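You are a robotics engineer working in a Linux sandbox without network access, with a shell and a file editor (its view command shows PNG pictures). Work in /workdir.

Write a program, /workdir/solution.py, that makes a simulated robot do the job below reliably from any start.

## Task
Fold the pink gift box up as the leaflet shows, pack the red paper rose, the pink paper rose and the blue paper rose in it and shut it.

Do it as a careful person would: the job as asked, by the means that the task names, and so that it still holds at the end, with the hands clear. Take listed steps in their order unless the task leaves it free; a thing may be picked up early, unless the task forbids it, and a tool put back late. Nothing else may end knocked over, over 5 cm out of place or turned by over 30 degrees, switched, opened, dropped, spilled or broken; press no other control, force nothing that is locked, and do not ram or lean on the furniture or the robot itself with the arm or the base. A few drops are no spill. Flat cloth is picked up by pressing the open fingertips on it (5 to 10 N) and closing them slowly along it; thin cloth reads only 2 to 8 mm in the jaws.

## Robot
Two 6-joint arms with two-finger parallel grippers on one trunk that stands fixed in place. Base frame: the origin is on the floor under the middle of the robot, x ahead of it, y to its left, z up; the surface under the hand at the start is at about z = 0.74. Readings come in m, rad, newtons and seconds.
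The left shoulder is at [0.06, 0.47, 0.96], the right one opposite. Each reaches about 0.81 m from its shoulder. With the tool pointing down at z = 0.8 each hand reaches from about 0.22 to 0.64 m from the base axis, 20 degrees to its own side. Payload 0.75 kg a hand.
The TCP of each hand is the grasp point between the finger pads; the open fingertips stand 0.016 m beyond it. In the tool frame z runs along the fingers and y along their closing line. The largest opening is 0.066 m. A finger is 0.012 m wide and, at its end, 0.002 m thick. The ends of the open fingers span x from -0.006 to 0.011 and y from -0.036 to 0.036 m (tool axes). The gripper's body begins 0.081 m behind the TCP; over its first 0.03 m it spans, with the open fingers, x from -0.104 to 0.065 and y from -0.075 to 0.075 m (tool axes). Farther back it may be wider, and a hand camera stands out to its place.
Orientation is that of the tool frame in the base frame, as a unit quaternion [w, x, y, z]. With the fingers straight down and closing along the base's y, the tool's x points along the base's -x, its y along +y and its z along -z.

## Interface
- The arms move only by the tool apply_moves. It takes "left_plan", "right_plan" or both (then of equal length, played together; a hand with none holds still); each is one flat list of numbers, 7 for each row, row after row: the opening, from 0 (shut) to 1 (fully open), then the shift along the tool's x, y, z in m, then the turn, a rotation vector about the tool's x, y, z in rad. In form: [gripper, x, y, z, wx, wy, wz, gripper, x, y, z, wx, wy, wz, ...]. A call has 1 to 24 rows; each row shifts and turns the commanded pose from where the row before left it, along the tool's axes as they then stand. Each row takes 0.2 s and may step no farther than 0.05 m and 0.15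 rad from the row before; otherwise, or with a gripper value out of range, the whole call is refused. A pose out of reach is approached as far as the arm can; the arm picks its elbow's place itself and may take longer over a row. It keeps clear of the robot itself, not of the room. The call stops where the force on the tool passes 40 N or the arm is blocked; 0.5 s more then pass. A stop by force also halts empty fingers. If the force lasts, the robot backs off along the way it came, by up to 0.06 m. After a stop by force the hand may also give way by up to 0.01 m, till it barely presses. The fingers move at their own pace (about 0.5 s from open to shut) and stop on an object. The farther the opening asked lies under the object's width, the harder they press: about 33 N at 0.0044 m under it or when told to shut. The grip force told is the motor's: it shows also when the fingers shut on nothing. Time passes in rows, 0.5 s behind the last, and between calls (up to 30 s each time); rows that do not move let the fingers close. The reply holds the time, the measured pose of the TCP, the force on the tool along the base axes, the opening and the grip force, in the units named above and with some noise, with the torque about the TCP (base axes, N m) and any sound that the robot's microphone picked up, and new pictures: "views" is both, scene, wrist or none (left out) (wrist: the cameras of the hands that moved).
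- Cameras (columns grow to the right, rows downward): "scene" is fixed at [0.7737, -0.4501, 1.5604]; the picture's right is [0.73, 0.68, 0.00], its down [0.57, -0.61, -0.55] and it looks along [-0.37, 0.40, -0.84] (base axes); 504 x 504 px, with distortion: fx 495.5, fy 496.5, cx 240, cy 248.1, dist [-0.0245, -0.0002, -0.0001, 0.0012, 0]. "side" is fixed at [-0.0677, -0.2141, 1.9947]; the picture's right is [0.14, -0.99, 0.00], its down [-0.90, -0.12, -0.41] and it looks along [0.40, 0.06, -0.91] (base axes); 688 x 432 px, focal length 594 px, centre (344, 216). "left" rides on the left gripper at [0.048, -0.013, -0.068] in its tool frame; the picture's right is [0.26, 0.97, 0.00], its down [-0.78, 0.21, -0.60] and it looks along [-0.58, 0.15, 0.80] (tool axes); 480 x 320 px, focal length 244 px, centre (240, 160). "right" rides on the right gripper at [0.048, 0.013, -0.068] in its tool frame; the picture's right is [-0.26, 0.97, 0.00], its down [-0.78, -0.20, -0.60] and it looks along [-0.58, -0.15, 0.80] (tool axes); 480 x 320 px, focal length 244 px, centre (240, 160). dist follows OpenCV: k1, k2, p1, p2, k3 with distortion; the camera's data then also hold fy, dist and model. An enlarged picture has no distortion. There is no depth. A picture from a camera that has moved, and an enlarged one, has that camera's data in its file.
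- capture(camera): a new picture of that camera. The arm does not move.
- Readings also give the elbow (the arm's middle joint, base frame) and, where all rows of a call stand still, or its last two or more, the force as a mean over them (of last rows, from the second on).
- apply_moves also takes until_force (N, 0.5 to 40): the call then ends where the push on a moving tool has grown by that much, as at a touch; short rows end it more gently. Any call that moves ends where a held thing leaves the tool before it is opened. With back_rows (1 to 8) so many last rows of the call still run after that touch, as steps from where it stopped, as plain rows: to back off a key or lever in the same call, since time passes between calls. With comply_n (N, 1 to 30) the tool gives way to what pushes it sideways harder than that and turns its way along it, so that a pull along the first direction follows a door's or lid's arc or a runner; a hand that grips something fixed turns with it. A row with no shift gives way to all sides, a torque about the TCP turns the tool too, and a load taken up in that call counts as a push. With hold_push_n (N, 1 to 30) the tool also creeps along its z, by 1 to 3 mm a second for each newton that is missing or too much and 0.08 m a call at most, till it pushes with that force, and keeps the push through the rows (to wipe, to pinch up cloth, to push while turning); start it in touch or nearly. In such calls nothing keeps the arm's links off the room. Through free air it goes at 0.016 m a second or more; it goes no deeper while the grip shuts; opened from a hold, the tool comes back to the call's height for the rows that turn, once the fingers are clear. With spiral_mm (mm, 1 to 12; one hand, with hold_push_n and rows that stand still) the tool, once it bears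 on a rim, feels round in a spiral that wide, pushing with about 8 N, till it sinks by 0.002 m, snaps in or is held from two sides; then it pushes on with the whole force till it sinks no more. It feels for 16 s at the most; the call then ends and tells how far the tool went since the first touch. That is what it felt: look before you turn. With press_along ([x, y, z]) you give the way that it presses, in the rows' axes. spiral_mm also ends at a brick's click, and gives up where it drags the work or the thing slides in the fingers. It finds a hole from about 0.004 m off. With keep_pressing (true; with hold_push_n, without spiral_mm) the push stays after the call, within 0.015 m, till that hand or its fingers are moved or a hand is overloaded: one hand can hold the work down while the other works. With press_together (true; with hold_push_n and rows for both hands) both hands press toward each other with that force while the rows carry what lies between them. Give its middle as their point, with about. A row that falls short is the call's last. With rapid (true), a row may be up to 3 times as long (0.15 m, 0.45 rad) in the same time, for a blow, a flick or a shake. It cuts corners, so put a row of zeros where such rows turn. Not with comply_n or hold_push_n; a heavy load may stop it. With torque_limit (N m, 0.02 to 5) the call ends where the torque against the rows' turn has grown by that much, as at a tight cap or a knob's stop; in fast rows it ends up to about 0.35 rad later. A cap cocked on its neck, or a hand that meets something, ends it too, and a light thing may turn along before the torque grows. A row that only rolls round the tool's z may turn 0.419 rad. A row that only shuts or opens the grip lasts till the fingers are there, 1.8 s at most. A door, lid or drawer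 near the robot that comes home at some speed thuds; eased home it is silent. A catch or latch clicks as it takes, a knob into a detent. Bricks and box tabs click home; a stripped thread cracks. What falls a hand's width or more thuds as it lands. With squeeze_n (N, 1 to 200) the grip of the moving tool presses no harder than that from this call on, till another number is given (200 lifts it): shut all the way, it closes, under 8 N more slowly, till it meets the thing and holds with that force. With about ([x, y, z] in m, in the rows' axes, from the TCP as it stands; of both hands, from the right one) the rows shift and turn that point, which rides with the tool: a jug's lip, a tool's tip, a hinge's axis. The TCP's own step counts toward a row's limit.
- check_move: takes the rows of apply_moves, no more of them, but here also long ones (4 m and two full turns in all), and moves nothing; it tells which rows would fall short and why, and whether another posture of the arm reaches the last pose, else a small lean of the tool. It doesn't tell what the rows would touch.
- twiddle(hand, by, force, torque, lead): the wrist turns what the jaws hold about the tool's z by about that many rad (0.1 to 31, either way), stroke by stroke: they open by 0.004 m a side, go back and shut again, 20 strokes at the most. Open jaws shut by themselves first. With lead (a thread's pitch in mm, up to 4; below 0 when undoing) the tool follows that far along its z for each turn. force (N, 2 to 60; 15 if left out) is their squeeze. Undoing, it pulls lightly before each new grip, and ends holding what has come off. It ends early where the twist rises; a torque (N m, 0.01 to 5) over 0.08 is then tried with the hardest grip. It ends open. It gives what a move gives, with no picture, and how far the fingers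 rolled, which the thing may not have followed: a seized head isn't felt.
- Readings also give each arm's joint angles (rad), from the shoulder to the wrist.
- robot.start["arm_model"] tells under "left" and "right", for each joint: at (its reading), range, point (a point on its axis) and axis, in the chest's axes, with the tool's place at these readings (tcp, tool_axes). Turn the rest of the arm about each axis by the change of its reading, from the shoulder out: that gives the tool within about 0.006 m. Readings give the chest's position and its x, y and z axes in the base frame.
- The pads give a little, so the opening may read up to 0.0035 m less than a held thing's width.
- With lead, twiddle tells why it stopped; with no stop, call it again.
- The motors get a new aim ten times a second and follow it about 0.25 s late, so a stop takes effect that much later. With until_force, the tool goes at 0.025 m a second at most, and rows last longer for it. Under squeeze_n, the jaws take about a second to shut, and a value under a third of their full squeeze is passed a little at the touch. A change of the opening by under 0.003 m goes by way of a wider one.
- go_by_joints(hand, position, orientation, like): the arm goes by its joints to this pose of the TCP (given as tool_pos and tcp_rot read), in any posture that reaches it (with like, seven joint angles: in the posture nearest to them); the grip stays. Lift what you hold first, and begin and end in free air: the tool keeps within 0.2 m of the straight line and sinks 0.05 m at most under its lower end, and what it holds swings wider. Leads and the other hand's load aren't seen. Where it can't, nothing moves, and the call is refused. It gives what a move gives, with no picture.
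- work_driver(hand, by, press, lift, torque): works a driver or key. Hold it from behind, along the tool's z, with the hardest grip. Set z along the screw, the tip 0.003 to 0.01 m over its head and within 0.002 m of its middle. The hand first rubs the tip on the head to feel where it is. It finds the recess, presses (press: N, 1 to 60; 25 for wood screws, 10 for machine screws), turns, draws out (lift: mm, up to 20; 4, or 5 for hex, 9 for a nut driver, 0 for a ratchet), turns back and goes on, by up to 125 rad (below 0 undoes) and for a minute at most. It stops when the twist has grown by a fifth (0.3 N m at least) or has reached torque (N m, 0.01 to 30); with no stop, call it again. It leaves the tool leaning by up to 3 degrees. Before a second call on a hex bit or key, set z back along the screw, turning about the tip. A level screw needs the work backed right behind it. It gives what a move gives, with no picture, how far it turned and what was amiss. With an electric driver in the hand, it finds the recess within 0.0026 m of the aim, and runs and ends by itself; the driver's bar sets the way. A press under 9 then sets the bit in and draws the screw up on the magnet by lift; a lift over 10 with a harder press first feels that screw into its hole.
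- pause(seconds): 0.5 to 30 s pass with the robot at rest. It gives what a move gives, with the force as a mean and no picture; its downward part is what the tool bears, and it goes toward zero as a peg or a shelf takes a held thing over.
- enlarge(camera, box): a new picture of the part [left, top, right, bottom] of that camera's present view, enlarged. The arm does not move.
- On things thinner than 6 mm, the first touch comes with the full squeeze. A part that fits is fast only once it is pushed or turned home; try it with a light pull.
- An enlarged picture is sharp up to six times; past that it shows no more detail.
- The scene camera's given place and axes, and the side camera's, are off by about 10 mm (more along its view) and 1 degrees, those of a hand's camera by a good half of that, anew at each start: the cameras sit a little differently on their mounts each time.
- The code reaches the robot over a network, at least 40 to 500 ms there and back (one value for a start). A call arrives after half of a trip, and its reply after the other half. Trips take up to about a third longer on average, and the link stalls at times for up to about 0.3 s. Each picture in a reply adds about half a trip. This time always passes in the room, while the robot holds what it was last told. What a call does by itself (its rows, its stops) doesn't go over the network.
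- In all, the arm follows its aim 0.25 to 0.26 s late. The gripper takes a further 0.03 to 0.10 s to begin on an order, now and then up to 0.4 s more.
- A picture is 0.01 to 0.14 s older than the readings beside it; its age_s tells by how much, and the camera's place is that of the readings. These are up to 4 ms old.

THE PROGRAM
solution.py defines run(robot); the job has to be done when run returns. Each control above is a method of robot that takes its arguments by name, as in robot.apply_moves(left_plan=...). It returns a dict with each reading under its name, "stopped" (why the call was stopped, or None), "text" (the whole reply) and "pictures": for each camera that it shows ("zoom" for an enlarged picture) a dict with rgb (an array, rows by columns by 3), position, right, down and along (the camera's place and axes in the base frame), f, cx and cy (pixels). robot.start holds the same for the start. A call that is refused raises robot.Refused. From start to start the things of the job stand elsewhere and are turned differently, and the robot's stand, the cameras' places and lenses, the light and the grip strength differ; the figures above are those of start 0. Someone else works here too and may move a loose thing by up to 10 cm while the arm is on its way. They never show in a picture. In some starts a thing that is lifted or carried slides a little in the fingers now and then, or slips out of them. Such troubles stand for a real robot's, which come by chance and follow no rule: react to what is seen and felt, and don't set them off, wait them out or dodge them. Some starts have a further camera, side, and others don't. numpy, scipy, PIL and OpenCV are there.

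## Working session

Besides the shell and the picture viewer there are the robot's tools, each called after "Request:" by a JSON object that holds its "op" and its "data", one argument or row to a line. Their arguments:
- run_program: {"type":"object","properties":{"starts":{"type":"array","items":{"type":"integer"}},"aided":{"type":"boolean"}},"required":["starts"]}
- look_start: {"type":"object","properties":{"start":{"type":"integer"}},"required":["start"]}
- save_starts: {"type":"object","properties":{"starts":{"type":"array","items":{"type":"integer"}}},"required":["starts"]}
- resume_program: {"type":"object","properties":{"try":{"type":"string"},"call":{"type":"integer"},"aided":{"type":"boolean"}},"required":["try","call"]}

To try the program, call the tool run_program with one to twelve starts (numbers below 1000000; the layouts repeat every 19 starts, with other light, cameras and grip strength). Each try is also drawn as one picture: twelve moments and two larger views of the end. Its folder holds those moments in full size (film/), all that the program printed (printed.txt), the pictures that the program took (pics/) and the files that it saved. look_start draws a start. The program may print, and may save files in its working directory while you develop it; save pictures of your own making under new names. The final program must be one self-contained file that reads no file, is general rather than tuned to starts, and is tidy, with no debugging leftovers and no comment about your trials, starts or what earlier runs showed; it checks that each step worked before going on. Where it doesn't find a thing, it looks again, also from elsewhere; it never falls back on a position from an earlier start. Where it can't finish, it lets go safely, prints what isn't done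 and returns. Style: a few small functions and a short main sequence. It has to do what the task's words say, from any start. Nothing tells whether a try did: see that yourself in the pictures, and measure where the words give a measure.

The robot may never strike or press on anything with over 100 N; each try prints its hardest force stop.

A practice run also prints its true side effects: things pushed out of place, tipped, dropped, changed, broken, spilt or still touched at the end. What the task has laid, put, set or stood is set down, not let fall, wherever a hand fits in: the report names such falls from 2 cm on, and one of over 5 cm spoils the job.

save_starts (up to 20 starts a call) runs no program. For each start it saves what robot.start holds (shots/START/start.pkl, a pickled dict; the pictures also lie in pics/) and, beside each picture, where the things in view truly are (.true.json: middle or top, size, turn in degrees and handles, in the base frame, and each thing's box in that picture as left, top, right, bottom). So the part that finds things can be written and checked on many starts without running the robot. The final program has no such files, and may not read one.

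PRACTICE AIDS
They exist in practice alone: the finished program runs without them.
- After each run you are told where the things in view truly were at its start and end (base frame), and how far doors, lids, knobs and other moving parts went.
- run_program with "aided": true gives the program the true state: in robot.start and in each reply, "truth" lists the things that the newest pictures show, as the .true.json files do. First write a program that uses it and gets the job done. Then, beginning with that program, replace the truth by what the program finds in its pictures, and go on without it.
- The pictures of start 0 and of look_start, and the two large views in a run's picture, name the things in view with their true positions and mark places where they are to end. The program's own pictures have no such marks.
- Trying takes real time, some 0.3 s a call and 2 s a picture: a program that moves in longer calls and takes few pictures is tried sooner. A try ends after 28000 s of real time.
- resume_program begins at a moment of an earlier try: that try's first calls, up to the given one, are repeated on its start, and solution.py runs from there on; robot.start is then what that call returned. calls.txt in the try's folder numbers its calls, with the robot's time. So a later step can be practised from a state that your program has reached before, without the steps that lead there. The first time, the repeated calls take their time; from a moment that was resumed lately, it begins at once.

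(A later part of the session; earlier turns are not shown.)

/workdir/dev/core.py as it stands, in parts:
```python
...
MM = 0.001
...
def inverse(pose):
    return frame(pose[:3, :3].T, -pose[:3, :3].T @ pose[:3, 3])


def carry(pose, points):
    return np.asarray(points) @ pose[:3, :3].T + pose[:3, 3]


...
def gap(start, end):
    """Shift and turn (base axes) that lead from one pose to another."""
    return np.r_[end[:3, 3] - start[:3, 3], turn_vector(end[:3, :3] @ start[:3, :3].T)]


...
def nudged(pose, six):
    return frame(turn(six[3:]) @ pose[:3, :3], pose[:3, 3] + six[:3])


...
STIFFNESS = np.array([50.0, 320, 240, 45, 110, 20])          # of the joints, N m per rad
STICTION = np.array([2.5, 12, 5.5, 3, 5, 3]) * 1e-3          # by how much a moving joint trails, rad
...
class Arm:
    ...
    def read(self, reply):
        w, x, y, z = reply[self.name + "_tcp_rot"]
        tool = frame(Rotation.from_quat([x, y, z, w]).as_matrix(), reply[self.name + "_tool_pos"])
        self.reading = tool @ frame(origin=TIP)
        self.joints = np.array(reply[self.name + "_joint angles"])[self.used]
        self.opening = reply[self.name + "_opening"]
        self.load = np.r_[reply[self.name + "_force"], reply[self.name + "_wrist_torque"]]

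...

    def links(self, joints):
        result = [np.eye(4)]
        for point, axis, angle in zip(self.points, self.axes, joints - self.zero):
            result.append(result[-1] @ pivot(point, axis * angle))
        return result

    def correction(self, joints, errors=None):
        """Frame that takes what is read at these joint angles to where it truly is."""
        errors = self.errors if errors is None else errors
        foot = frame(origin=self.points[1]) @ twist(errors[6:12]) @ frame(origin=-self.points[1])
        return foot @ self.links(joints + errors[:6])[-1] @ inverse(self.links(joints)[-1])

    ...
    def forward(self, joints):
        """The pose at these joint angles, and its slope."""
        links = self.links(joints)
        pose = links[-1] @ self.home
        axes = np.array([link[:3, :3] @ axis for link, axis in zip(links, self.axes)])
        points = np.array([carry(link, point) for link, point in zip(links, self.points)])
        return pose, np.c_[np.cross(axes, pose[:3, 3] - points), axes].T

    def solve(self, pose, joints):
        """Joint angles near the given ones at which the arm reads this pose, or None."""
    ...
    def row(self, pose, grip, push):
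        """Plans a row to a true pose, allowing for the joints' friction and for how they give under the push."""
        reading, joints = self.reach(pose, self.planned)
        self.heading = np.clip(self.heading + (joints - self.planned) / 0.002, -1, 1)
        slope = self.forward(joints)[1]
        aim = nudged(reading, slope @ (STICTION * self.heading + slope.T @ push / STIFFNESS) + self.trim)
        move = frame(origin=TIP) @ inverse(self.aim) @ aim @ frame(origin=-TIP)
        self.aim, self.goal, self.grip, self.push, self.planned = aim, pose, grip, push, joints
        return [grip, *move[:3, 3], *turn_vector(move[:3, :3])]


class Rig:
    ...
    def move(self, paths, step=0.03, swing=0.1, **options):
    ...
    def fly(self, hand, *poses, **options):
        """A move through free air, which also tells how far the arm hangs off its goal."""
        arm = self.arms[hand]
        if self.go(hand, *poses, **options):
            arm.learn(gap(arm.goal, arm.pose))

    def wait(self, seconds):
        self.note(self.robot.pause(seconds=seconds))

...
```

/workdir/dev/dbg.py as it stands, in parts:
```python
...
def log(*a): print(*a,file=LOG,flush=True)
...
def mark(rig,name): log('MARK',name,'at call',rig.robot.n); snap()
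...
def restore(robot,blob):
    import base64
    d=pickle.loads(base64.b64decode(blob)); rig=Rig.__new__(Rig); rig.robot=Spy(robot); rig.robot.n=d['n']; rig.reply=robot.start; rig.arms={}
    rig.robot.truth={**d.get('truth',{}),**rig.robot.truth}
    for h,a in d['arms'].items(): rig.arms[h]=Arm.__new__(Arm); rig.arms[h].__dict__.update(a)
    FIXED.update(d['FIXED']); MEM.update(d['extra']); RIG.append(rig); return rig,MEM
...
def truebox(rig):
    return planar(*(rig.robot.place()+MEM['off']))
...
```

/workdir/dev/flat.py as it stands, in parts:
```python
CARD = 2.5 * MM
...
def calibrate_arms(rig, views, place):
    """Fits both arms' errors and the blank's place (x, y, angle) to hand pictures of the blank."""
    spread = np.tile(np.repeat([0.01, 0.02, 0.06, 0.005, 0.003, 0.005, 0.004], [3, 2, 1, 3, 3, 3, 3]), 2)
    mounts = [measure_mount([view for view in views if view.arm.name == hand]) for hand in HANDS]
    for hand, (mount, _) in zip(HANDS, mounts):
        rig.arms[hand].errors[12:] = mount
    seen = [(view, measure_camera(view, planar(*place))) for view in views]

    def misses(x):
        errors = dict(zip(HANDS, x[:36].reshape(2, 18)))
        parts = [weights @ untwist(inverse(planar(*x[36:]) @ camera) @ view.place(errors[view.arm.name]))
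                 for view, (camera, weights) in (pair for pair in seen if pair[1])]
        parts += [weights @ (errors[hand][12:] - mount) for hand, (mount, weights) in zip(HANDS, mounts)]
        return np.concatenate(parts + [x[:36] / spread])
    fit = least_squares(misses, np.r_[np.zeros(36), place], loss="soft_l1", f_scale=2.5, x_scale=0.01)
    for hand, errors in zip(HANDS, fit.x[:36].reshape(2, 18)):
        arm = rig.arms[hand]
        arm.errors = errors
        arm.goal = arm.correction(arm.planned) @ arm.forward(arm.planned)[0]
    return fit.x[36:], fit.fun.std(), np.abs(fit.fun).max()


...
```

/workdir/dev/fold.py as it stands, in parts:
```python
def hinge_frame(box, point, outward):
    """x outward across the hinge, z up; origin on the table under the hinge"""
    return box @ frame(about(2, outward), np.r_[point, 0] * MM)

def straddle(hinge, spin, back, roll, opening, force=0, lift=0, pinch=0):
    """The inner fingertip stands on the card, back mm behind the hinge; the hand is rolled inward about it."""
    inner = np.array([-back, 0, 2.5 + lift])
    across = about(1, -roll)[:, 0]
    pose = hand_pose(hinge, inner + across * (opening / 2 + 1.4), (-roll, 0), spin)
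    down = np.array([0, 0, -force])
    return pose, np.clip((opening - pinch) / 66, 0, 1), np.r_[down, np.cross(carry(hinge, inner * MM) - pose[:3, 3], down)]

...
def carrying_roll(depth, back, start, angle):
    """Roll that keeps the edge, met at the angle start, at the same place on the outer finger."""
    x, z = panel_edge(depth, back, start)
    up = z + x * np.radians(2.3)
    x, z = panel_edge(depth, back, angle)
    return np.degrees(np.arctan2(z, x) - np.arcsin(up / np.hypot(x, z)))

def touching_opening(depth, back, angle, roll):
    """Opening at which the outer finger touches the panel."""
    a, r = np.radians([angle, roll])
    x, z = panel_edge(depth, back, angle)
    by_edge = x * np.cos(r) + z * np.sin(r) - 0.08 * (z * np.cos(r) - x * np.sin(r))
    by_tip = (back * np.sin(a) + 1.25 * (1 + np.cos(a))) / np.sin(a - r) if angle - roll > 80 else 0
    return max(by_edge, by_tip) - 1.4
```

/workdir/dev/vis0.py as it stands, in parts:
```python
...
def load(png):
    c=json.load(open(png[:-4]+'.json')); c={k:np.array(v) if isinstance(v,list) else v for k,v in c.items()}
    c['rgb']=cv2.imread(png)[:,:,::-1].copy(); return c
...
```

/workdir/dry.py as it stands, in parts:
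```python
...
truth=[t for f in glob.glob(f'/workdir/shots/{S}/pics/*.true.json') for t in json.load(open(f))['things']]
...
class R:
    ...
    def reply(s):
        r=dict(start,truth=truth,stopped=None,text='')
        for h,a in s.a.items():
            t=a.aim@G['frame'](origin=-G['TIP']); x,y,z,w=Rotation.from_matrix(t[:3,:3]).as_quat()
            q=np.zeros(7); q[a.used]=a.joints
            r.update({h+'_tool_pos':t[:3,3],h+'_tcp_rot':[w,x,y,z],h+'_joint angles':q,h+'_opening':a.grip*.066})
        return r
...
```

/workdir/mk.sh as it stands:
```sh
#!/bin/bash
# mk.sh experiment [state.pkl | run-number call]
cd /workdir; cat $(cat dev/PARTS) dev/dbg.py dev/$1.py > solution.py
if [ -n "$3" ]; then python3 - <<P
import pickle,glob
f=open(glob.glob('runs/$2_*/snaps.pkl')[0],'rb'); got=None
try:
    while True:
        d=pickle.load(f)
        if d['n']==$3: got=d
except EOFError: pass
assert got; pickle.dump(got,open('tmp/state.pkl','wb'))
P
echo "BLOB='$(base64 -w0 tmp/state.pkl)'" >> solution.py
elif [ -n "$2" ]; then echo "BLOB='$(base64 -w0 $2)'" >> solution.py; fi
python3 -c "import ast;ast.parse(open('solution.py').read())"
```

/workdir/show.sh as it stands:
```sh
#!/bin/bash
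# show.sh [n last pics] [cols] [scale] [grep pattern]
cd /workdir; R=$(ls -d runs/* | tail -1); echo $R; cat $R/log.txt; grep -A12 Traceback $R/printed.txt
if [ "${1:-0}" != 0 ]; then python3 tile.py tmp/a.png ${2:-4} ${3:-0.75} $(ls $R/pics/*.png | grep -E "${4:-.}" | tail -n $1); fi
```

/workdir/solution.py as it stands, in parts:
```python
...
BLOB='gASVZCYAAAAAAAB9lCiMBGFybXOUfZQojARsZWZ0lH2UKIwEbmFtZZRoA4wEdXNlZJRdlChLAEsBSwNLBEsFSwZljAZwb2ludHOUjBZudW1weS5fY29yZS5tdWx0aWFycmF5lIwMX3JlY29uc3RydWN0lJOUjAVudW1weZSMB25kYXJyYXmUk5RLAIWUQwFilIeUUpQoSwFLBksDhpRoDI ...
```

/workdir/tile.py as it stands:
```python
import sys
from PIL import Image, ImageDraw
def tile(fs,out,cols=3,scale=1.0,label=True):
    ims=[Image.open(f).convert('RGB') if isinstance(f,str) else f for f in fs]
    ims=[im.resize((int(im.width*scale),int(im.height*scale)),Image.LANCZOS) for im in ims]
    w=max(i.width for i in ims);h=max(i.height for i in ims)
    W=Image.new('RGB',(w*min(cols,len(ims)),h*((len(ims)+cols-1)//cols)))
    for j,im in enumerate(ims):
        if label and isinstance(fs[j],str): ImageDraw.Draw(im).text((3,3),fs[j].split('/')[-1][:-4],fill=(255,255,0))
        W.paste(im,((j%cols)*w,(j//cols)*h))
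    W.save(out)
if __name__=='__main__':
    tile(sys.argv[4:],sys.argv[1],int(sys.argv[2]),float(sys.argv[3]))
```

```bash
cd /workdir; ./show.sh 3 3 1
```

```text
runs/024_start1
0 -6 [-16.5   6.8] [48.1  1.5] roll -4.7 [ -9. -10.  31.] [ 0.01 -1.01 -0.1 ] [-0.8 -1.3  0.3]
0 -5 [-16.8   5.9] [48.   1.3] roll -4.0 [-0.  3. 23.] [-0.09 -0.57 -0.12] [-0.5 -1.   0.3]
0 -4 [-17.2   4.6] [48.   1.3] roll -2.9 [-0.  3. 22.] [-0.14 -0.58 -0.14] [-0.6 -1.1  0.4]
0 -3 [-17.3   3.9] [47.9  1.3] roll -2.3 [ 2.  4. 20.] [-0.1  -0.15 -0.11] [-0.3 -0.7  0.4]
0 -2 [-17.2   3.8] [48.6  1.8] roll -1.7 [ 3.  4. 20.] [-0.13  0.89 -0.04] [ 0.1 -0.3  0.4]
0 -1 [-17.2   3.9] [48.6  3.2] roll -0.6 [ 4.  7. 20.] [-0.06  0.75 -0.01] [ 0.2 -0.4  0.4]
0 0 [-17.2   3.8] [48.6  4. ] roll 0.1 [ 4.  7. 18.] [-0.05  0.8  -0.03] [-0.  -0.1  0.3]
0 2 [-17.2   4. ] [48.5  6.3] roll 2.0 [ 5.  8. 17.] [-0.02  0.69 -0.06] [ 0.3 -0.   0.1]
Rs=0.3 RB=0.2 box=[0.355, -0.061, 0.741],170.0,0
180 -6 [-17.4   3.8] [48.3 -2.7] roll -5.7 [ 1.  1. 33.] [ 0.34  1.19 -0.27] [ 0.3 -0.3 -1.5]
180 -5 [-17.4   3.9] [48.4 -1.8] roll -4.9 [ 1.  5. 24.] [-0.05  0.94 -0.03] [ 0.2 -0.1 -1.5]
180 -4 [-17.5   3.8] [48.5 -0.7] roll -3.9 [ 1.  4. 25.] [ 0.01  0.99 -0.06] [ 0.2 -0.1 -1.4]
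180 -3 [-17.5   3.6] [48.5  0.3] roll -2.8 [ 2.  7. 33.] [ 0.09  1.23 -0.06] [ 0.2 -0.2 -1.4]
180 -2 [-17.4   3.8] [48.6  2.1] roll -1.5 [ 2.  7. 27.] [ 0.07  0.94 -0.09] [ 0.4 -0.5 -1.5]
180 -1 [-17.5   3.9] [48.5  2.9] roll -0.9 [ 2.  7. 26.] [ 0.07  0.94 -0.08] [ 0.5 -0.1 -1.3]
180 0 [-17.5   3.7] [48.6  3.8] roll 0.1 [ 3.  4. 32.] [ 0.12  1.2  -0.05] [ 0.4 -0.1 -1.3]
180 2 [-17.6   4.1] [48.4  7. ] roll 2.5 [ 3.  6. 27.] [ 0.07  0.94 -0.09] [ 0.5 -0.5 -1.2]
Rs=0.3 RB=0.2 box=[0.354, -0.062, 0.741],170.0,0
   call 130 STOPPED stopped in row 4 (right hand): the force on the tool passed its limit at 61 N (the readings are from after the stop); the commanded pose is now the measured one
   call 131 STOPPED stopped in row 3 (right hand): the force on the tool passed its limit at 60 N (the readings are from after the stop); the commanded pose is now the measured one
-90 -6 [-24.7   7.5] [40.3  1.8] roll -4.9 [-1. -0.  0.] [0.11 0.03 0.  ] [0. 0. 0.]
   call 132 STOPPED stopped in row 3 (right hand): the force on the tool passed its limit at 46 N (the readings are from after the stop); the commanded pose is now the measured one
-90 -5 [-23.5   7.1] [41.7  1.9] roll -4.5 [-0. -1.  6.] [ 0.14 -0.2   0.02] [0. 0. 0.]
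   call 133 STOPPED stopped in row 3 (right hand): the force on the tool passed its limit at 44 N (the readings are from after the stop); the commanded pose is now the measured one
-90 -4 [-24.1   6.5] [42.   1.9] roll -4.1 [-0. -1.  8.] [-0.09 -0.46  0.06] [0. 0. 0.]
-90 -3 [-23.7   4.9] [41.8  1.6] roll -2.8 [ 3. -4. 38.] [ 0.01 -1.11 -0.24] [ 0.2 -0.1 -0.6]
-90 -2 [-23.9   4.1] [41.8  1.7] roll -2.2 [ 4. -4. 33.] [ 0.03  0.7  -0.15] [ 0.1  0.2 -0.5]
-90 -1 [-23.9   4.1] [41.9  2.8] roll -1.1 [ 6. -6. 36.] [-0.05  1.22 -0.07] [ 0.2  0.1 -0.5]
-90 0 [-23.6   4.1] [41.9  4.1] roll 0.0 [ 5. -6. 33.] [-0.05  1.18 -0.04] [ 0.2 -0.  -0.2]
-90 2 [-23.8   4.1] [41.7  6.1] roll 1.7 [ 5. -5. 33.] [-0.08  1.12 -0.06] [ 0.4  0.3 -0.2]
Rs=0.3 RB=0.2 Lw=0.2 fl=0.4 box=[0.354, -0.062, 0.742],170.0,0
```

View /workdir/tmp/a.png

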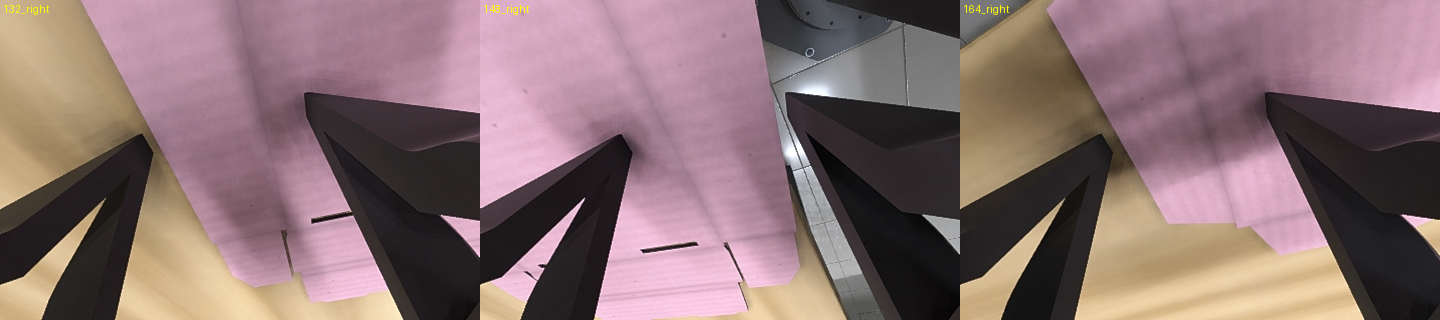

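```bash
cd /workdir
python3 - <<'P'
s=open('/workdir/dev/core.py').read()
s=s.replace('''    def links(self, joints):''','''    def correct(self, errors):
        self.errors = errors
        self.goal = self.correction(self.planned) @ self.forward(self.planned)[0]

    def links(self, joints):''')
s=s.replace('''        self.opening = reply[self.name + "_opening"]
''','''        self.opening, self.squeeze = reply[self.name + "_opening"], reply[self.name + "_gripper_force"]
''')
open('/workdir/dev/core.py','w').write(s)
s=open('/workdir/dev/flat.py').read()
s=s.replace('''        arm = rig.arms[hand]
        arm.errors = errors
        arm.goal = arm.correction(arm.planned) @ arm.forward(arm.planned)[0]
''','''        rig.arms[hand].correct(errors)
''')
open('/workdir/dev/flat.py','w').write(s)
P
cat >> dev/fold.py <<'P'

SEATED = -2.2
def fold_pass(rig, hinge, spin, depth, start, top, most_roll, st=lambda t: 0):
    arm, press = rig.arms["right"], 22
    back = min(42, 62 - depth * np.cos(np.radians(start)))

    def stance(*numbers, **more):
        return straddle(hinge, spin, back, *numbers, **more)
    rig.fly("right", stance(SEATED, 66, lift=48 if start > 20 else 25)[0], grip=1)
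    rig.fly("right", stance(SEATED, 66, lift=7)[0])
    rig.move({"right": [stance(SEATED, 66, lift=1), stance(SEATED, 66, press)]})
    press -= np.clip(arm.load[2] - 27, 0, 8)
    st('press')
    height = carry(inverse(hinge) @ arm.pose, [[0, 0.033, 0], [0, -0.033, 0]])[:, 2].max()
    if start < 5:
        arm.correct(arm.errors - np.eye(18)[11] * (height - CARD))
    pinch = 4 if start < 5 else 2.5
    opening = touching_opening(depth, back, start, SEATED)
    for _ in range(4):
        rig.move({"right": [stance(SEATED, opening, press, pinch=pinch)]})
        if arm.squeeze > 2.6 * pinch:
            break
        opening = arm.opening / MM - 0.7
    st('close')
    reach = back + arm.opening / MM - touching_opening(depth, back, start, SEATED)
    path, roll = [], SEATED
    for angle in np.linspace(start, top, int((top - start) / 6) + 2)[1:]:
        if angle - roll < 62:
            roll = carrying_roll(depth, reach, start, angle)
            if roll > most_roll + 1 or start < 5 and angle > 30:
                break
        else:
            roll = min(most_roll, roll + 3)
        opening = touching_opening(depth, reach, angle, roll)
        path.append(stance(roll, opening, press, pinch=pinch * np.interp(angle - roll, [20, 40], [1, 0])))
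        last = roll, opening, angle
    rig.move({"right": path})
    st(f'top {np.round(last)} reach {reach:.1f}')
    rig.wait(6 if last[2] > top - 1 else 1.5)
    rig.move({"right": [stance(last[0], o, press) for o in np.linspace(last[1], 66, 4)[1:]]
              + [stance(last[0], 66, lift=4), stance(last[0], 66, lift=30), stance(0, 66, lift=50)]})
    st('off')
P
cat > dev/e8.py <<'P'
def fold1(rig,name,pt,out,sp,L,top,R,good,h='right'):
    arm=rig.arms[h]
    def st(t):
        b=truebox(rig); p=inverse(hinge_frame(b,pt,out))@arm.pose; a,c=sorted([carry(p,[0,s*arm.opening/2,0])[[0,2]]*1e3 for s in (1,-1)],key=lambda x:x[0])
        g=gap(arm.goal,arm.pose); R_=hinge_frame(b,pt,out)[:3,:3]
        log(f'[{rig.robot.n}]',t,np.round(a,1),np.round(c,1),'miss',np.round(g[:3]@R_*1e3),np.round(g[3:]@R_*57.3,1)[1],'F',np.round(arm.load[:3]@R_),f'op {arm.opening*1e3:.1f} {arm.squeeze:.0f}N',f"a={rig.robot.truth[name]['now']}",rig.robot.truth['']['centre'][:2],rig.robot.truth['']['yaw'])
    for k in range(4):
        a0=max(0,rig.robot.truth[name]['now'])
        if a0>good: break
        fold_pass(rig,hinge_frame(truebox(rig),pt,out),sp,L,a0,top,R,st)
def run(robot):
    rig,ex=restore(robot,BLOB)
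    fold1(rig,'left side',(71.5,0),0,90,43.2,138,33,74)
    mark(rig,'far')
    fold1(rig,'right side',(-71.5,0),180,-90,43.2,138,33,74)
    mark(rig,'end')
P
./mk.sh e8 020 99 && python3 dry.py 1 2>&1 | tail -3
```

```text
    q=a.solve(a.aim,a.joints); assert q is not None,'reach'; a.joints=q
                                      ^^^^^^^^^^^^^
AssertionError: reach
```

```bash
cd /workdir; sed -i 's/np.eye(18)\[11\] \* (height - CARD)/np.eye(18)[11] * np.clip(height - CARD, -0.003, 0.003)/' dev/fold.py; ./mk.sh e8 020 99
```

```text
(no output)
```

Request:
{"op": "resume_program", "data": {
  "try": "020_start1",
  "call": 99,
  "aided": true
}}

```text
start 1: the program ran to its end; ended at 287 s after 72 calls; force stops 0; side effects: none; picture: runs/025_start1/film.png
truly, at the start (base frame, m): pink gift box middle [0.354, -0.061, 0.741], turned 171.0 degrees; paper rose middle [0.533, 0.154, 0.753], turned -14.0 degrees; pink gift box inside top [0.354, -0.063, 0.743], turned 171.0 degrees; paper rose middle [0.345, 0.172, 0.754], turned 61.0 degrees; paper rose middle [0.631, 0.075, 0.754], turned 99.0 degrees; glue applicator middle [0.52, 0.275, 0.804], turned -90.0 degrees; fringed pompom middle [0.39, 0.3, 0.751], turned 90.0 degrees; pink gift box inner wall middle [0.378, 0.084, 0.741], turned to 0.0 degrees (shut 90.0, open 0.0); pink gift box wall top middle [0.374, 0.06, 0.741], turned to 0.0 degrees (shut 90.0, open 0.0); pink gift box back wall middle [0.338, -0.158, 0.741], turned to -0.0 degrees (shut 90.0, open 0.0); pink gift box right back ear middle [0.247, -0.143, 0.741], turned to 0.0 degrees (shut 90.0, open 0.0); pink gift box front wall middle [0.37, 0.036, 0.741], turned to -0.0 degrees (shut 90.0, open 0.0);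 pink gift box right front ear middle [0.278, 0.052, 0.741], turned to -0.0 degrees (shut 90.0, open 0.0); pink gift box right side middle [0.262, -0.047, 0.741], turned to -0.0 degrees (shut 90.0, open 0.0); pink gift box left back ear middle [0.43, -0.173, 0.741], turned to 0.0 degrees (shut 90.0, open 0.0); pink gift box lid middle [0.324, -0.25, 0.741], turned to 0.0 degrees (shut 90.0, open 0.0)
truly, at the end (base frame, m): pink gift box middle [0.334, -0.066, 0.741], turned 169.0 degrees; paper rose middle [0.533, 0.154, 0.753], turned -14.0 degrees; pink gift box inside top [0.334, -0.067, 0.743], turned 169.0 degrees; paper rose middle [0.345, 0.172, 0.754], turned 61.0 degrees; paper rose middle [0.631, 0.075, 0.754], turned 99.0 degrees; pink gift box right side middle [0.243, -0.047, 0.742], turned to 0.4 degrees (shut 90.0, open 0.0); pink gift box right back ear middle [0.224, -0.143, 0.742], turned to 0.0 degrees (shut 90.0, open 0.0); pink gift box right front ear middle [0.263, 0.051, 0.742], turned to 0.3 degrees (shut 90.0, open 0.0); pink gift box front wall middle [0.353, 0.031, 0.742], turned to 0.7 degrees (shut 90.0, open 0.0); pink gift box back wall middle [0.315, -0.162, 0.741], turned to -0.0 degrees (shut 90.0, open 0.0); pink gift box wall top middle [0.358, 0.055, 0.742], turned to -0.1 degrees (shut 90.0, open 0.0); pink gift box inner wall middle [0.363, 0.079, 0.742], turned to -0.0 degrees (shut 90.0, open 0.0); pink gift box left side middle [0.421, -0.083, 0.755], turned to 37.6 degrees (shut 90.0, open 0.0); pink gift box right lid wing middle [0.214, -0.24, 0.742], turned to -0.0 degrees (shut 90.0, open 0.0); pink gift box left back ear middle [0.401, -0.179, 0.755], turned to 0.1 degrees (shut 90.0, open 0.0); pink gift box left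 front ear middle [0.44, 0.015, 0.755], turned to -0.0 degrees (shut 90.0, open 0.0)
truly, parts that move: pink gift box inner wall turns from 90 (shut) to 0 (open) degrees: 0 at the start, 0 to 0 on the way, -0 at the end; pink gift box wall top turns from 90 (shut) to 0 (open) degrees: 0 at the start, -0.1 to 0 on the way, -0.1 at the end; pink gift box back wall turns from 90 (shut) to 0 (open) degrees: -0 at the start, -0 to 0.4 on the way, -0 at the end; pink gift box right back ear turns from 90 (shut) to 0 (open) degrees: 0 at the start, 0 to 0.2 on the way, 0 at the end; pink gift box front wall turns from 90 (shut) to 0 (open) degrees: -0 at the start, -0 to 1.1 on the way, 0.7 at the end; pink gift box right front ear turns from 90 (shut) to 0 (open) degrees: -0 at the start, -0 to 0.3 on the way, 0.3 at the end; pink gift box right side turns from 90 (shut) to 0 (open) degrees: -0 at the start, -0 to 0.4 on the way, 0.4 at the end; pink gift box left back ear turns from 90 (shut) to 0 (open) degrees: 0 at the start, 0 to 0.1 on the way, 0.1 at the end
```

```bash
cd /workdir; ./show.sh
```

```text
runs/025_start1
[102] press [-15.4   3.9] [50.5  1.6] miss [ 2. -1.  2.] -0.2 F [-1. -3. 28.] op 65.9 0N a=0.1 [0.357, -0.058] 171.0
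[106] close [-14.4   2.5] [42.   0.9] miss [ 4. -1.  0.] -0.5 F [ 4.  3. 15.] op 56.4 9N a=0.8 [0.358, -0.058] 170.0
[107] top [16. 55. 24.] reach 14.5 [-13.9   3. ] [38.8 17.6] miss [ 3. -1. -0.] 0.2 F [ 7.  8. 14.] op 54.7 11N a=23.7 [0.357, -0.058] 170.0
[109] off [-15.1  50.9] [50.9 50.5] miss [-0. -1. -2.] 0.3 F [-5. -9.  1.] op 66.0 0N a=7.4 [0.354, -0.059] 170.0
[112] press [-19.    2.2] [46.7 -0. ] miss [-0. -1. -0.] -0.2 F [-2. -5. 25.] op 65.7 0N a=7.4 [0.355, -0.059] 170.0
[113] close [-19.    2.6] [41.1  0.6] miss [ 1. -1.  0.] -0.3 F [ 4.  7. 16.] op 60.1 8N a=7.6 [0.356, -0.059] 170.0
[114] top [31. 54. 55.] reach 19.1 [-17.2   3.5] [28.7 30.2] miss [ 2. -1. -0.] 0.7 F [ 6.  7. 14.] op 53.1 2N a=52.9 [0.355, -0.059] 170.0
[116] off [-17.7  50.7] [48.2 50.3] miss [-1. -2. -2.] 0.4 F [-5. -8.  1.] op 65.9 0N a=25.5 [0.353, -0.061] 170.0
[119] press [-21.2   2.3] [44.7 -0.1] miss [ 0.  1. -0.] -0.1 F [-6. -8. 24.] op 65.9 0N a=25.5 [0.353, -0.061] 170.0
[121] close [-22.2   2.4] [35.3  0.6] miss [2. 1. 0.] -0.4 F [ 6.  9. 13.] op 57.5 9N a=26.3 [0.355, -0.061] 170.0
[122] top [31. 45. 79.] reach 21.5 [-13.1   3.6] [26.8 27.4] miss [ 4. -2.  1.] 0.5 F [ 6.  8. 14.] op 46.5 4N a=60.3 [0.347, -0.063] 169.0
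[124] off [-13.1  51.4] [52.9 51. ] miss [ 1. -2. -1.] 0.4 F [-5. -8.  0.] op 66.0 0N a=31.2 [0.345, -0.064] 169.0
[127] press [-24.9   2.2] [41.  -0.1] miss [-1. -2. -0.] -0.2 F [-0. -2. 28.] op 66.0 0N a=31.2 [0.345, -0.064] 169.0
[128] close [-24.8   2.3] [33.2  0.6] miss [ 0. -1.  0.] -0.5 F [ 3.  5. 15.] op 58.0 7N a=33.7 [0.347, -0.063] 169.0
[129] top [ 33.  16. 138.] reach 24.4 [0.9 7.7] [25.  23.9] miss [15. -6.  8.] -1.0 F [ 4.  0. 33.] op 29.0 29N a=68.5 [0.33, -0.063] 170.0
[131] off [-1.9 51.5] [64.1 51.7] miss [ 1. -1. -1.] -0.1 F [-4. -7.  1.] op 66.0 0N a=38.0 [0.324, -0.062] 170.0
MARK far at call 131
   call 133 ["right hand out of reach, approached as far as the arm can: row 1 (row 1: the arm would meet the robot's body; short by 0.017 m and 0.017 rad)"]
   call 134 ["right hand out of reach, approached as far as the arm can: row 1 (row 1: the arm would meet the robot's body; short by 0.028 m and 0.017 rad)"]
[134] press [-19.1  26.6] [46.8 23.1] miss [0. 0. 0.] 0.0 F [-0. -1.  1.] op 66.0 0N a=0.4 [0.324, -0.062] 170.0
   call 135 ["right hand out of reach, approached as far as the arm can: row 1 (row 1: the arm would meet the robot's body; short by 0.018 m and 0.035 rad)"]
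   call 136 ["right hand out of reach, approached as far as the arm can: row 1 (row 1: the arm would meet the robot's body; short by 0.02 m and 0.035 rad)"]
   call 137 ["right hand out of reach, approached as far as the arm can: row 2 (row 2: the arm would meet the robot's body; short by 0.013 m and 0.017 rad)"]
   call 138 ["right hand out of reach, approached as far as the arm can: row 1 (row 1: the arm would meet the robot's body; short by 0.012 m and 0.017 rad)"]
[138] close [-12.    3.3] [40.   1.6] miss [0. 0. 0.] 0.0 F [1. 2. 4.] op 52.1 0N a=0.4 [0.324, -0.062] 170.0
   call 139 ["right hand out of reach, approached as far as the arm can: row 1 (row 1: the arm would meet the robot's body; short by 0.011 m and 0.052 rad)"]
[139] top [17. 51. 24.] reach 10.3 [-12.1   3.1] [40.7  1.6] miss [0. 0. 0.] 0.0 F [1. 3. 2.] op 52.9 0N a=0.4 [0.324, -0.062] 170.0
[141] off [-15.4  44.5] [50.1 44.7] miss [ 1.  0. -8.] -0.2 F [-1. -8. -2.] op 65.5 0N a=0.4 [0.325, -0.062] 170.0
   call 142 ["right hand out of reach, approached as far as the arm can: row 1 (row 1: the arm would meet the robot's body; short by 0.003 m and 0.0 rad)"]
   call 143 ["right hand out of reach, approached as far as the arm can: row 1 (row 1: the arm would meet the robot's body; short by 0.023 m and 0.0 rad)"]
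   call 144 ["right hand out of reach, approached as far as the arm can: row 1 (row 1: the arm would meet the robot's body; short by 0.027 m and 0.0 rad)"]
[144] press [-18.4  23.5] [47.  21.2] miss [0. 0. 0.] 0.0 F [1. 1. 1.] op 65.5 0N a=0.4 [0.325, -0.062] 170.0
   call 145 ["right hand out of reach, approached as far as the arm can: row 1 (row 1: the arm would meet the robot's body; short by 0.02 m and 0.017 rad)"]
   call 146 ["right hand out of reach, approached as far as the arm can: row 1 (row 1: the arm would meet the robot's body; short by 0.021 m and 0.035 rad)"]
   call 147 ["right hand out of reach, approached as far as the arm can: row 2 (row 2: the arm would meet the robot's body; short by 0.01 m and 0.017 rad)"]
   call 148 ["right hand out of reach, approached as far as the arm can: row 1 (row 1: the arm would meet the robot's body; short by 0.007 m and 0.0 rad)"]
[148] close [-11.2   0.8] [40.2 -0.7] miss [0. 0. 0.] 0.0 F [-1. -2.  2.] op 51.4 0N a=0.4 [0.325, -0.062] 170.0
   call 149 ["right hand out of reach, approached as far as the arm can: row 1 (row 1: the arm would meet the robot's body; short by 0.01 m and 0.035 rad)"]
[149] top [17. 50. 24.] reach 9.6 [-12.    0.7] [40.5 -0.9] miss [0. 0. 0.] 0.0 F [-0. -1.  2.] op 52.5 0N a=0.4 [0.325, -0.062] 170.0
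[151] off [-14.3  44.3] [51.3 44.7] miss [-0.  3. -8.] -0.3 F [-2. -7. -2.] op 65.6 0N a=0.4 [0.328, -0.062] 169.0
   call 154 ["right hand out of reach, approached as far as the arm can: row 2 (row 2: the arm would meet the robot's body; short by 0.003 m and 0.0 rad)"]
[154] press [-17.7   1.7] [47.9 -0.8] miss [0. 0. 0.] 0.0 F [1. 2. 1.] op 65.6 0N a=0.4 [0.328, -0.062] 169.0
   call 155 ["right hand out of reach, approached as far as the arm can: row 1 (row 1: the arm would meet the robot's body; short by 0.009 m and 0.017 rad)"]
   call 156 ["right hand out of reach, approached as far as the arm can: row 1 (row 1: the arm would meet the robot's body; short by 0.008 m and 0.017 rad)"]
   call 157 ["right hand out of reach, approached as far as the arm can: row 1 (row 1: the arm would meet the robot's body; short by 0.007 m and 0.017 rad)"]
   call 158 ["right hand out of reach, approached as far as the arm can: row 1 (row 1: the arm would meet the robot's body; short by 0.006 m and 0.017 rad)"]
[158] close [-10.8   1.5] [40.7 -0.4] miss [0. 0. 0.] 0.0 F [1. 3. 4.] op 51.5 0N a=0.4 [0.328, -0.062] 169.0
   call 159 ["right hand out of reach, approached as far as the arm can: row 1 (row 1: the arm would meet the robot's body; short by 0.012 m and 0.052 rad)"]
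[159] top [17. 50. 24.] reach 9.7 [-12.8   1.5] [42.9 -0.6] miss [0. 0. 0.] 0.0 F [-0.  3.  4.] op 55.7 0N a=0.4 [0.328, -0.062] 169.0
[161] off [-13.9  44.9] [52.1 45.3] miss [ 0.  3. -7.] -0.4 F [-1. -7. -3.] op 66.0 0N a=0.4 [0.331, -0.064] 169.0
   call 164 ["right hand out of reach, approached as far as the arm can: row 2 (row 2: the arm would meet the robot's body; short by 0.007 m and 0.017 rad)"]
[164] press [-17.1   3.4] [48.9  0.8] miss [0. 0. 0.] 0.0 F [-0. -2.  2.] op 66.0 0N a=0.4 [0.331, -0.064] 169.0
   call 165 ["right hand out of reach, approached as far as the arm can: row 1 (row 1: the arm would meet the robot's body; short by 0.011 m and 0.035 rad)"]
   call 166 ["right hand out of reach, approached as far as the arm can: row 1 (row 1: the arm would meet the robot's body; short by 0.008 m and 0.017 rad)"]
   call 167 ["right hand out of reach, approached as far as the arm can: row 1 (row 1: the arm would meet the robot's body; short by 0.009 m and 0.017 rad)"]
   call 168 ["right hand out of reach, approached as far as the arm can: row 1 (row 1: the arm would meet the robot's body; short by 0.008 m and 0.017 rad)"]
[168] close [-9.3  0.1] [42.7 -1.8] miss [0. 0. 0.] 0.0 F [-0.  1.  4.] op 52.1 0N a=0.4 [0.331, -0.064] 169.0
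   call 169 ["right hand out of reach, approached as far as the arm can: row 1 (row 1: the arm would meet the robot's body; short by 0.011 m and 0.052 rad)"]
[169] top [17. 51. 24.] reach 10.3 [-11.3   0.1] [44.5 -1.8] miss [0. 0. 0.] 0.0 F [0. 1. 4.] op 55.9 0N a=0.4 [0.331, -0.064] 169.0
[171] off [-11.6  45.5] [54.3 45.9] miss [ 2.  3. -7.] -0.3 F [-3. -8. -3.] op 65.9 0N a=0.4 [0.334, -0.066] 169.0
MARK end at call 171
```

```bash
cd /workdir; python3 - <<'P'
s=open('/workdir/dev/core.py').read()
s=s.replace('''        aim = nudged(reading, slope @ (STICTION * self.heading + slope.T @ push / STIFFNESS) + self.trim)
''','''        friction = np.linalg.solve(slope @ slope.T + 1e-6 * np.eye(6), slope @ (STICTION * STIFFNESS * self.heading))
        friction[2] *= np.clip(1 + push[2] / 15, 0, 1)
        aim = nudged(reading, slope @ (slope.T @ (friction + push) / STIFFNESS) + self.trim)
''')
open('/workdir/dev/core.py','w').write(s)
s=open('/workdir/dev/fold.py').read()
s=s[:s.index('SEATED =')]+'''SEATED = -2.0
def fold_pass(rig, hinge, spin, depth, start, top, most_roll, st=lambda t: 0):
    arm, press = rig.arms["right"], 26
    flat = start < 5
    back = min(42, 63 - depth * np.cos(np.radians(start)))
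    seated = SEATED if flat else SEATED / 2

    def stance(*numbers, **more):
        return straddle(hinge, spin, back, *numbers, **more)
    rig.fly("right", stance(seated, 66, lift=48 if start > 20 else 25)[0], grip=1)
    rig.fly("right", stance(seated, 66, lift=7)[0])
    rig.move({"right": [stance(seated, 66, lift=1), stance(seated, 66, press)]})
    press += np.clip(30 - arm.load[2], -8, 8)
    st('press')
    height = carry(inverse(hinge) @ arm.pose, [[0, 0.033, 0], [0, -0.033, 0]])[:, 2].max()
    if flat:
        arm.correct(arm.errors - np.eye(18)[11] * np.clip(height - CARD, -0.003, 0.003))
    pinch = 4 if flat else 1.8
    opening = touching_opening(depth, back, start, seated)
    for _ in range(4):
        rig.move({"right": [stance(seated, opening, press, pinch=pinch)]})
        if arm.squeeze > 2.4 * pinch:
            break
        opening = arm.opening / MM - 0.7
    st('close')
    reach = back + arm.opening / MM - touching_opening(depth, back, start, seated)
    path, roll, first = [], seated, arm.opening / MM
    for angle in np.linspace(start, top, int((top - start) / 6) + 2)[1:]:
        if angle - roll < 62:
            roll = carrying_roll(depth, reach, start, angle)
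            if roll > most_roll + 1 or flat and angle > 33:
                break
        else:
            roll = min(most_roll, roll + 3)
        opening = touching_opening(depth, reach, angle, roll)
        slack = -pinch if flat else np.interp(angle, [start, start + 40, 105, 125], [-1, start / 12, start / 12, 0])
        path.append(stance(roll, opening + max(0, slack), press, pinch=max(0, -slack)))
        last = roll, opening, angle
    for i in range(0,len(path),5):
        rig.move({"right": path[i:i+5]}); st('..')
    st(f'top {np.round(last)} reach {reach:.1f}')
    rig.wait(6 if last[2] > top - 1 else 1.5)
    rig.move({"right": [stance(last[0], o, press) for o in np.linspace(last[1], 66, 4)[1:]]
              + [stance(last[0], 66, lift=4), stance(last[0], 66, lift=30), stance(0, 66, lift=50)]})
    st('off')
'''
open('/workdir/dev/fold.py','w').write(s)
s=open('/workdir/dev/e8.py').read()
s=s.replace("    fold1(rig,'right side',(-71.5,0),180,-90,43.2,138,33,74)\n","")
open('/workdir/dev/e8.py','w').write(s)
P
./mk.sh e8 020 99
```

```text
(no output)
```

Request:
{"op": "resume_program", "data": {
  "try": "020_start1",
  "call": 99,
  "aided": true
}}

```text
start 1: the program ran to its end; ended at 211 s after 34 calls; force stops 0; side effects: none; picture: runs/026_start1/film.png
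truly, at the start (base frame, m): pink gift box middle [0.354, -0.061, 0.741], turned 171.0 degrees; paper rose middle [0.533, 0.154, 0.753], turned -14.0 degrees; pink gift box inside top [0.354, -0.063, 0.743], turned 171.0 degrees; paper rose middle [0.345, 0.172, 0.754], turned 61.0 degrees; paper rose middle [0.631, 0.075, 0.754], turned 99.0 degrees; glue applicator middle [0.52, 0.275, 0.804], turned -90.0 degrees; fringed pompom middle [0.39, 0.3, 0.751], turned 90.0 degrees; pink gift box inner wall middle [0.378, 0.084, 0.741], turned to 0.0 degrees (shut 90.0, open 0.0); pink gift box wall top middle [0.374, 0.06, 0.741], turned to 0.0 degrees (shut 90.0, open 0.0); pink gift box back wall middle [0.338, -0.158, 0.741], turned to -0.0 degrees (shut 90.0, open 0.0); pink gift box right back ear middle [0.247, -0.143, 0.741], turned to 0.0 degrees (shut 90.0, open 0.0); pink gift box front wall middle [0.37, 0.036, 0.741], turned to -0.0 degrees (shut 90.0, open 0.0); pink gift box right front ear middle [0.278, 0.052, 0.741], turned to -0.0 degrees (shut 90.0, open 0.0); pink gift box right side middle [0.262, -0.047, 0.741], turned to -0.0 degrees (shut 90.0, open 0.0); pink gift box left back ear middle [0.43, -0.173, 0.741], turned to 0.0 degrees (shut 90.0, open 0.0); pink gift box lid middle [0.324, -0.25, 0.741], turned to 0.0 degrees (shut 90.0, open 0.0)
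truly, at the end (base frame, m): pink gift box middle [0.352, -0.065, 0.741], turned 170.0 degrees; paper rose middle [0.533, 0.154, 0.753], turned -14.0 degrees; pink gift box inside top [0.352, -0.066, 0.743], turned 170.0 degrees; paper rose middle [0.345, 0.172, 0.754], turned 61.0 degrees; paper rose middle [0.631, 0.075, 0.754], turned 99.0 degrees; pink gift box left side middle [0.443, -0.081, 0.746], turned to 12.2 degrees (shut 90.0, open 0.0); pink gift box left front ear middle [0.461, 0.018, 0.746], turned to 0.0 degrees (shut 90.0, open 0.0); pink gift box left back ear middle [0.426, -0.177, 0.746], turned to 0.1 degrees (shut 90.0, open 0.0); pink gift box front wall middle [0.369, 0.032, 0.742], turned to 0.0 degrees (shut 90.0, open 0.0); pink gift box back wall middle [0.335, -0.161, 0.742], turned to 0.0 degrees (shut 90.0, open 0.0); pink gift box wall top middle [0.373, 0.057, 0.742], turned to -0.0 degrees (shut 90.0, open 0.0); pink gift box inner wall middle [0.378, 0.081, 0.742], turned to -0.0 degrees (shut 90.0, open 0.0); pink gift box right side middle [0.26, -0.048, 0.742], turned to 0.3 degrees (shut 90.0, open 0.0); pink gift box left lid wing middle [0.4, -0.27, 0.742], turned to -0.0 degrees (shut 90.0, open 0.0); pink gift box right front ear middle [0.278, 0.05, 0.742], turned to 0.0 degrees (shut 90.0, open 0.0); pink gift box right back ear middle [0.244, -0.145, 0.742], turned to 0.2 degrees (shut 90.0, open 0.0)
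truly, parts that move: pink gift box inner wall turns from 90 (shut) to 0 (open) degrees: 0 at the start, 0 to 0 on the way, -0 at the end; pink gift box wall top turns from 90 (shut) to 0 (open) degrees: 0 at the start, 0 to 0 on the way, -0 at the end; pink gift box back wall turns from 90 (shut) to 0 (open) degrees: -0 at the start, -0 to 0.2 on the way, 0 at the end; pink gift box right back ear turns from 90 (shut) to 0 (open) degrees: 0 at the start, 0 to 0.2 on the way, 0.2 at the end; pink gift box front wall turns from 90 (shut) to 0 (open) degrees: -0 at the start, -0 to -0 on the way, 0 at the end; pink gift box right front ear turns from 90 (shut) to 0 (open) degrees: -0 at the start, -0 to -0 on the way, 0 at the end; pink gift box right side turns from 90 (shut) to 0 (open) degrees: -0 at the start, -0 to 0.3 on the way, 0.3 at the end; pink gift box left back ear turns from 90 (shut) to 0 (open) degrees: 0 at the start, 0 to 0.1 on the way, 0.1 at the end
```

```bash
cd /workdir; ./show.sh | cut -c1-170 | head -60
```

```text
runs/026_start1
[102] press [-17.8   3.9] [48.1  1.8] miss [1. 1. 2.] -0.2 F [-3. -4. 24.] op 65.9 0N a=0.1 [0.357, -0.058] 171.0
[104] close [-17.6   2.4] [42.3  0.5] miss [1. 1. 0.] -0.2 F [ 5.  7. 33.] op 59.9 16N a=0.6 [0.357, -0.058] 171.0
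[105] .. [-17.9   3. ] [36.7 21.5] miss [ 1.  1. -0.] 0.3 F [ 6. 10. 31.] op 57.6 8N a=29.6 [0.357, -0.058] 171.0
[105] top [19. 58. 30.] reach 18.0 [-17.9   3. ] [36.7 21.5] miss [ 1.  1. -0.] 0.3 F [ 6. 10. 31.] op 57.6 8N a=29.6 [0.357, -0.058] 171.0
[107] off [-18.1  50. ] [47.6 49.7] miss [-1. -2. -3.] 0.3 F [-6. -9.  0.] op 65.7 0N a=10.9 [0.356, -0.059] 170.0
[110] press [-17.5   2.3] [48.6  1.5] miss [ 2.  2. -0.] -0.3 F [-0.  2. 21.] op 66.1 1N a=10.9 [0.356, -0.059] 170.0
[112] close [-17.3   2.5] [41.2  1.8] miss [2. 2. 0.] -0.4 F [ 7. 10. 34.] op 58.5 6N a=11.1 [0.356, -0.059] 170.0
[113] .. [-17.6   3. ] [33.7 19.4] miss [ 1.  2. -0.] 0.3 F [ 5. 11. 32.] op 53.9 0N a=11.2 [0.356, -0.059] 170.0
[114] .. [-17.5   3.5] [29.8 30. ] miss [3. 2. 0.] 1.2 F [ 6. 10. 35.] op 54.2 0N a=11.2 [0.356, -0.059] 170.0
[114] top [30. 52. 57.] reach 17.9 [-17.5   3.5] [29.8 30. ] miss [3. 2. 0.] 1.2 F [ 6. 10. 35.] op 54.2 0N a=11.2 [0.356, -0.059] 170.0
[116] off [-15.4  51.2] [50.3 51.3] miss [ 2. -0. -1.] -0.0 F [-5. -6.  1.] op 65.7 0N a=11.2 [0.354, -0.062] 170.0
[119] press [-18.8   2.2] [47.2  1.2] miss [ 0. -1. -0.] -0.1 F [ 1. -0. 24.] op 66.0 1N a=11.2 [0.354, -0.062] 170.0
[120] close [-18.6   2.1] [41.2  1.4] miss [-0. -0. -0.] -0.3 F [ 5.  6. 32.] op 59.8 4N a=11.6 [0.354, -0.062] 170.0
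[121] .. [-19.   3.] [34. 19.] miss [-0. -0. -0.] 0.7 F [ 4.  7. 32.] op 55.3 0N a=11.8 [0.354, -0.062] 170.0
[122] .. [-19.3   3.4] [22.6 29.9] miss [-1. -1. -1.] 1.3 F [ 4.  8. 31.] op 49.6 0N a=11.8 [0.354, -0.062] 170.0
[122] top [34. 52. 63.] reach 19.3 [-19.3   3.4] [22.6 29.9] miss [-1. -1. -1.] 1.3 F [ 4.  8. 31.] op 49.6 0N a=11.8 [0.354, -0.062] 170.0
[124] off [-17.8  52.3] [48.2 52.1] miss [ 2. -2. -0.] 0.1 F [-6. -8.  1.] op 66.0 0N a=11.8 [0.354, -0.063] 170.0
[127] press [-19.1   2.4] [46.9  1.4] miss [ 0.  0. -0.] -0.2 F [-2. -3. 21.] op 66.0 0N a=11.8 [0.354, -0.063] 170.0
[129] close [-18.8   2.5] [40.9  1.8] miss [1. 0. 0.] -0.3 F [ 4.  5. 34.] op 59.7 6N a=12.1 [0.354, -0.063] 170.0
[130] .. [-18.9   3. ] [34.  19.1] miss [-0.  0. -0.] 0.4 F [ 5.  9. 33.] op 55.3 0N a=12.2 [0.354, -0.063] 170.0
[131] .. [-19.3   3.6] [24.6 31.2] miss [ 0. -0. -0.] 1.3 F [ 6.  9. 34.] op 51.9 0N a=12.2 [0.354, -0.063] 170.0
[131] top [33. 51. 63.] reach 19.3 [-19.3   3.6] [24.6 31.2] miss [ 0. -0. -0.] 1.3 F [ 6.  9. 34.] op 51.9 0N a=12.2 [0.354, -0.063] 170.0
[133] off [-16.7  51.7] [49.2 51.7] miss [ 1. -1. -1.] 0.0 F [-4. -8.  1.] op 65.9 0N a=12.2 [0.352, -0.065] 170.0
MARK far at call 133
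MARK end at call 133
```

```bash
cd /workdir; python3 - <<'P'
s=open('/workdir/dev/fold.py').read()
s=s.replace("pinch = 4 if flat else 1.8","pinch = np.interp(start, [5, 12, 35], [4, 3.5, 2])")
s=s.replace("slack = -pinch if flat else np.interp(angle, [start, start + 40, 105, 125], [-1, start / 12, start / 12, 0])","slack = -np.interp(angle - roll, [15, 25, 35, 55], [4, 3, 1.5, 0])")
s=s.replace("""    for i in range(0,len(path),5):
        rig.move({"right": path[i:i+5]}); st('..')
""","""    for i in range(0,len(path),10):
        rig.move({"right": path[i:i+10]}); st('..')
""")
open('/workdir/dev/fold.py','w').write(s)
P
./mk.sh e8 020 99
```

```text
(no output)
```

Request:
{"op": "resume_program", "data": {
  "try": "020_start1",
  "call": 99,
  "aided": true
}}

```text
start 1: the program ran to its end; ended at 214 s after 35 calls; force stops 3, the hardest at 42 N; side effects: gift is still touched; picture: runs/027_start1/film.png
truly, at the start (base frame, m): pink gift box middle [0.354, -0.061, 0.741], turned 171.0 degrees; paper rose middle [0.533, 0.154, 0.753], turned -14.0 degrees; pink gift box inside top [0.354, -0.063, 0.743], turned 171.0 degrees; paper rose middle [0.345, 0.172, 0.754], turned 61.0 degrees; paper rose middle [0.631, 0.075, 0.754], turned 99.0 degrees; glue applicator middle [0.52, 0.275, 0.804], turned -90.0 degrees; fringed pompom middle [0.39, 0.3, 0.751], turned 90.0 degrees; pink gift box inner wall middle [0.378, 0.084, 0.741], turned to 0.0 degrees (shut 90.0, open 0.0); pink gift box wall top middle [0.374, 0.06, 0.741], turned to 0.0 degrees (shut 90.0, open 0.0); pink gift box back wall middle [0.338, -0.158, 0.741], turned to -0.0 degrees (shut 90.0, open 0.0); pink gift box right back ear middle [0.247, -0.143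, 0.741], turned to 0.0 degrees (shut 90.0, open 0.0); pink gift box front wall middle [0.37, 0.036, 0.741], turned to -0.0 degrees (shut 90.0, open 0.0); pink gift box right front ear middle [0.278, 0.052, 0.741], turned to -0.0 degrees (shut 90.0, open 0.0); pink gift box right side middle [0.262, -0.047, 0.741], turned to -0.0 degrees (shut 90.0, open 0.0); pink gift box left back ear middle [0.43, -0.173, 0.741], turned to 0.0 degrees (shut 90.0, open 0.0); pink gift box lid middle [0.324, -0.25, 0.741], turned to 0.0 degrees (shut 90.0, open 0.0)
truly, at the end (base frame, m): pink gift box middle [0.353, -0.062, 0.741], turned 170.0 degrees; paper rose middle [0.533, 0.154, 0.753], turned -14.0 degrees; pink gift box inside top [0.353, -0.064, 0.743], turned 170.0 degrees; paper rose middle [0.345, 0.172, 0.754], turned 61.0 degrees; paper rose middle [0.631, 0.075, 0.754], turned 99.0 degrees; pink gift box left side middle [0.427, -0.075, 0.763], turned to 82.1 degrees (shut 90.0, open 0.0); pink gift box left front ear middle [0.443, 0.024, 0.763], turned to 0.8 degrees (shut 90.0, open 0.0); pink gift box left back ear middle [0.41, -0.171, 0.763], turned to 0.8 degrees (shut 90.0, open 0.0); pink gift box front wall middle [0.37, 0.034, 0.742], turned to 0.1 degrees (shut 90.0, open 0.0); pink gift box back wall middle [0.337, -0.159, 0.741], turned to 0.0 degrees (shut 90.0, open 0.0); pink gift box wall top middle [0.374, 0.059, 0.742], turned to -0.0 degrees (shut 90.0, open 0.0); pink gift box right side middle [0.262, -0.047, 0.742], turned to 0.4 degrees (shut 90.0, open 0.0); pink gift box inner wall middle [0.378, 0.083, 0.742], turned to -0.0 degrees (shut 90.0, open 0.0); pink gift box right front ear middle [0.279, 0.052, 0.742], turned to 0.2 degrees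 (shut 90.0, open 0.0); pink gift box right back ear middle [0.245, -0.143, 0.742], turned to 0.1 degrees (shut 90.0, open 0.0); pink gift box left lid wing middle [0.403, -0.268, 0.742], turned to 0.0 degrees (shut 90.0, open 0.0)
truly, parts that move: pink gift box inner wall turns from 90 (shut) to 0 (open) degrees: 0 at the start, 0 to 0 on the way, -0 at the end; pink gift box wall top turns from 90 (shut) to 0 (open) degrees: 0 at the start, 0 to 0 on the way, -0 at the end; pink gift box back wall turns from 90 (shut) to 0 (open) degrees: -0 at the start, -0 to 0.3 on the way, 0 at the end; pink gift box right back ear turns from 90 (shut) to 0 (open) degrees: 0 at the start, 0 to 0.2 on the way, 0.1 at the end; pink gift box front wall turns from 90 (shut) to 0 (open) degrees: -0 at the start, -0 to 0.1 on the way, 0.1 at the end; pink gift box right front ear turns from 90 (shut) to 0 (open) degrees: -0 at the start, -0 to 0.2 on the way, 0.2 at the end; pink gift box right side turns from 90 (shut) to 0 (open) degrees: -0 at the start, -0 to 0.4 on the way, 0.4 at the end; pink gift box left back ear turns from 90 (shut) to 0 (open) degrees: 0 at the start, -11.6 to 0.8 on the way, 0.8 at the end
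```

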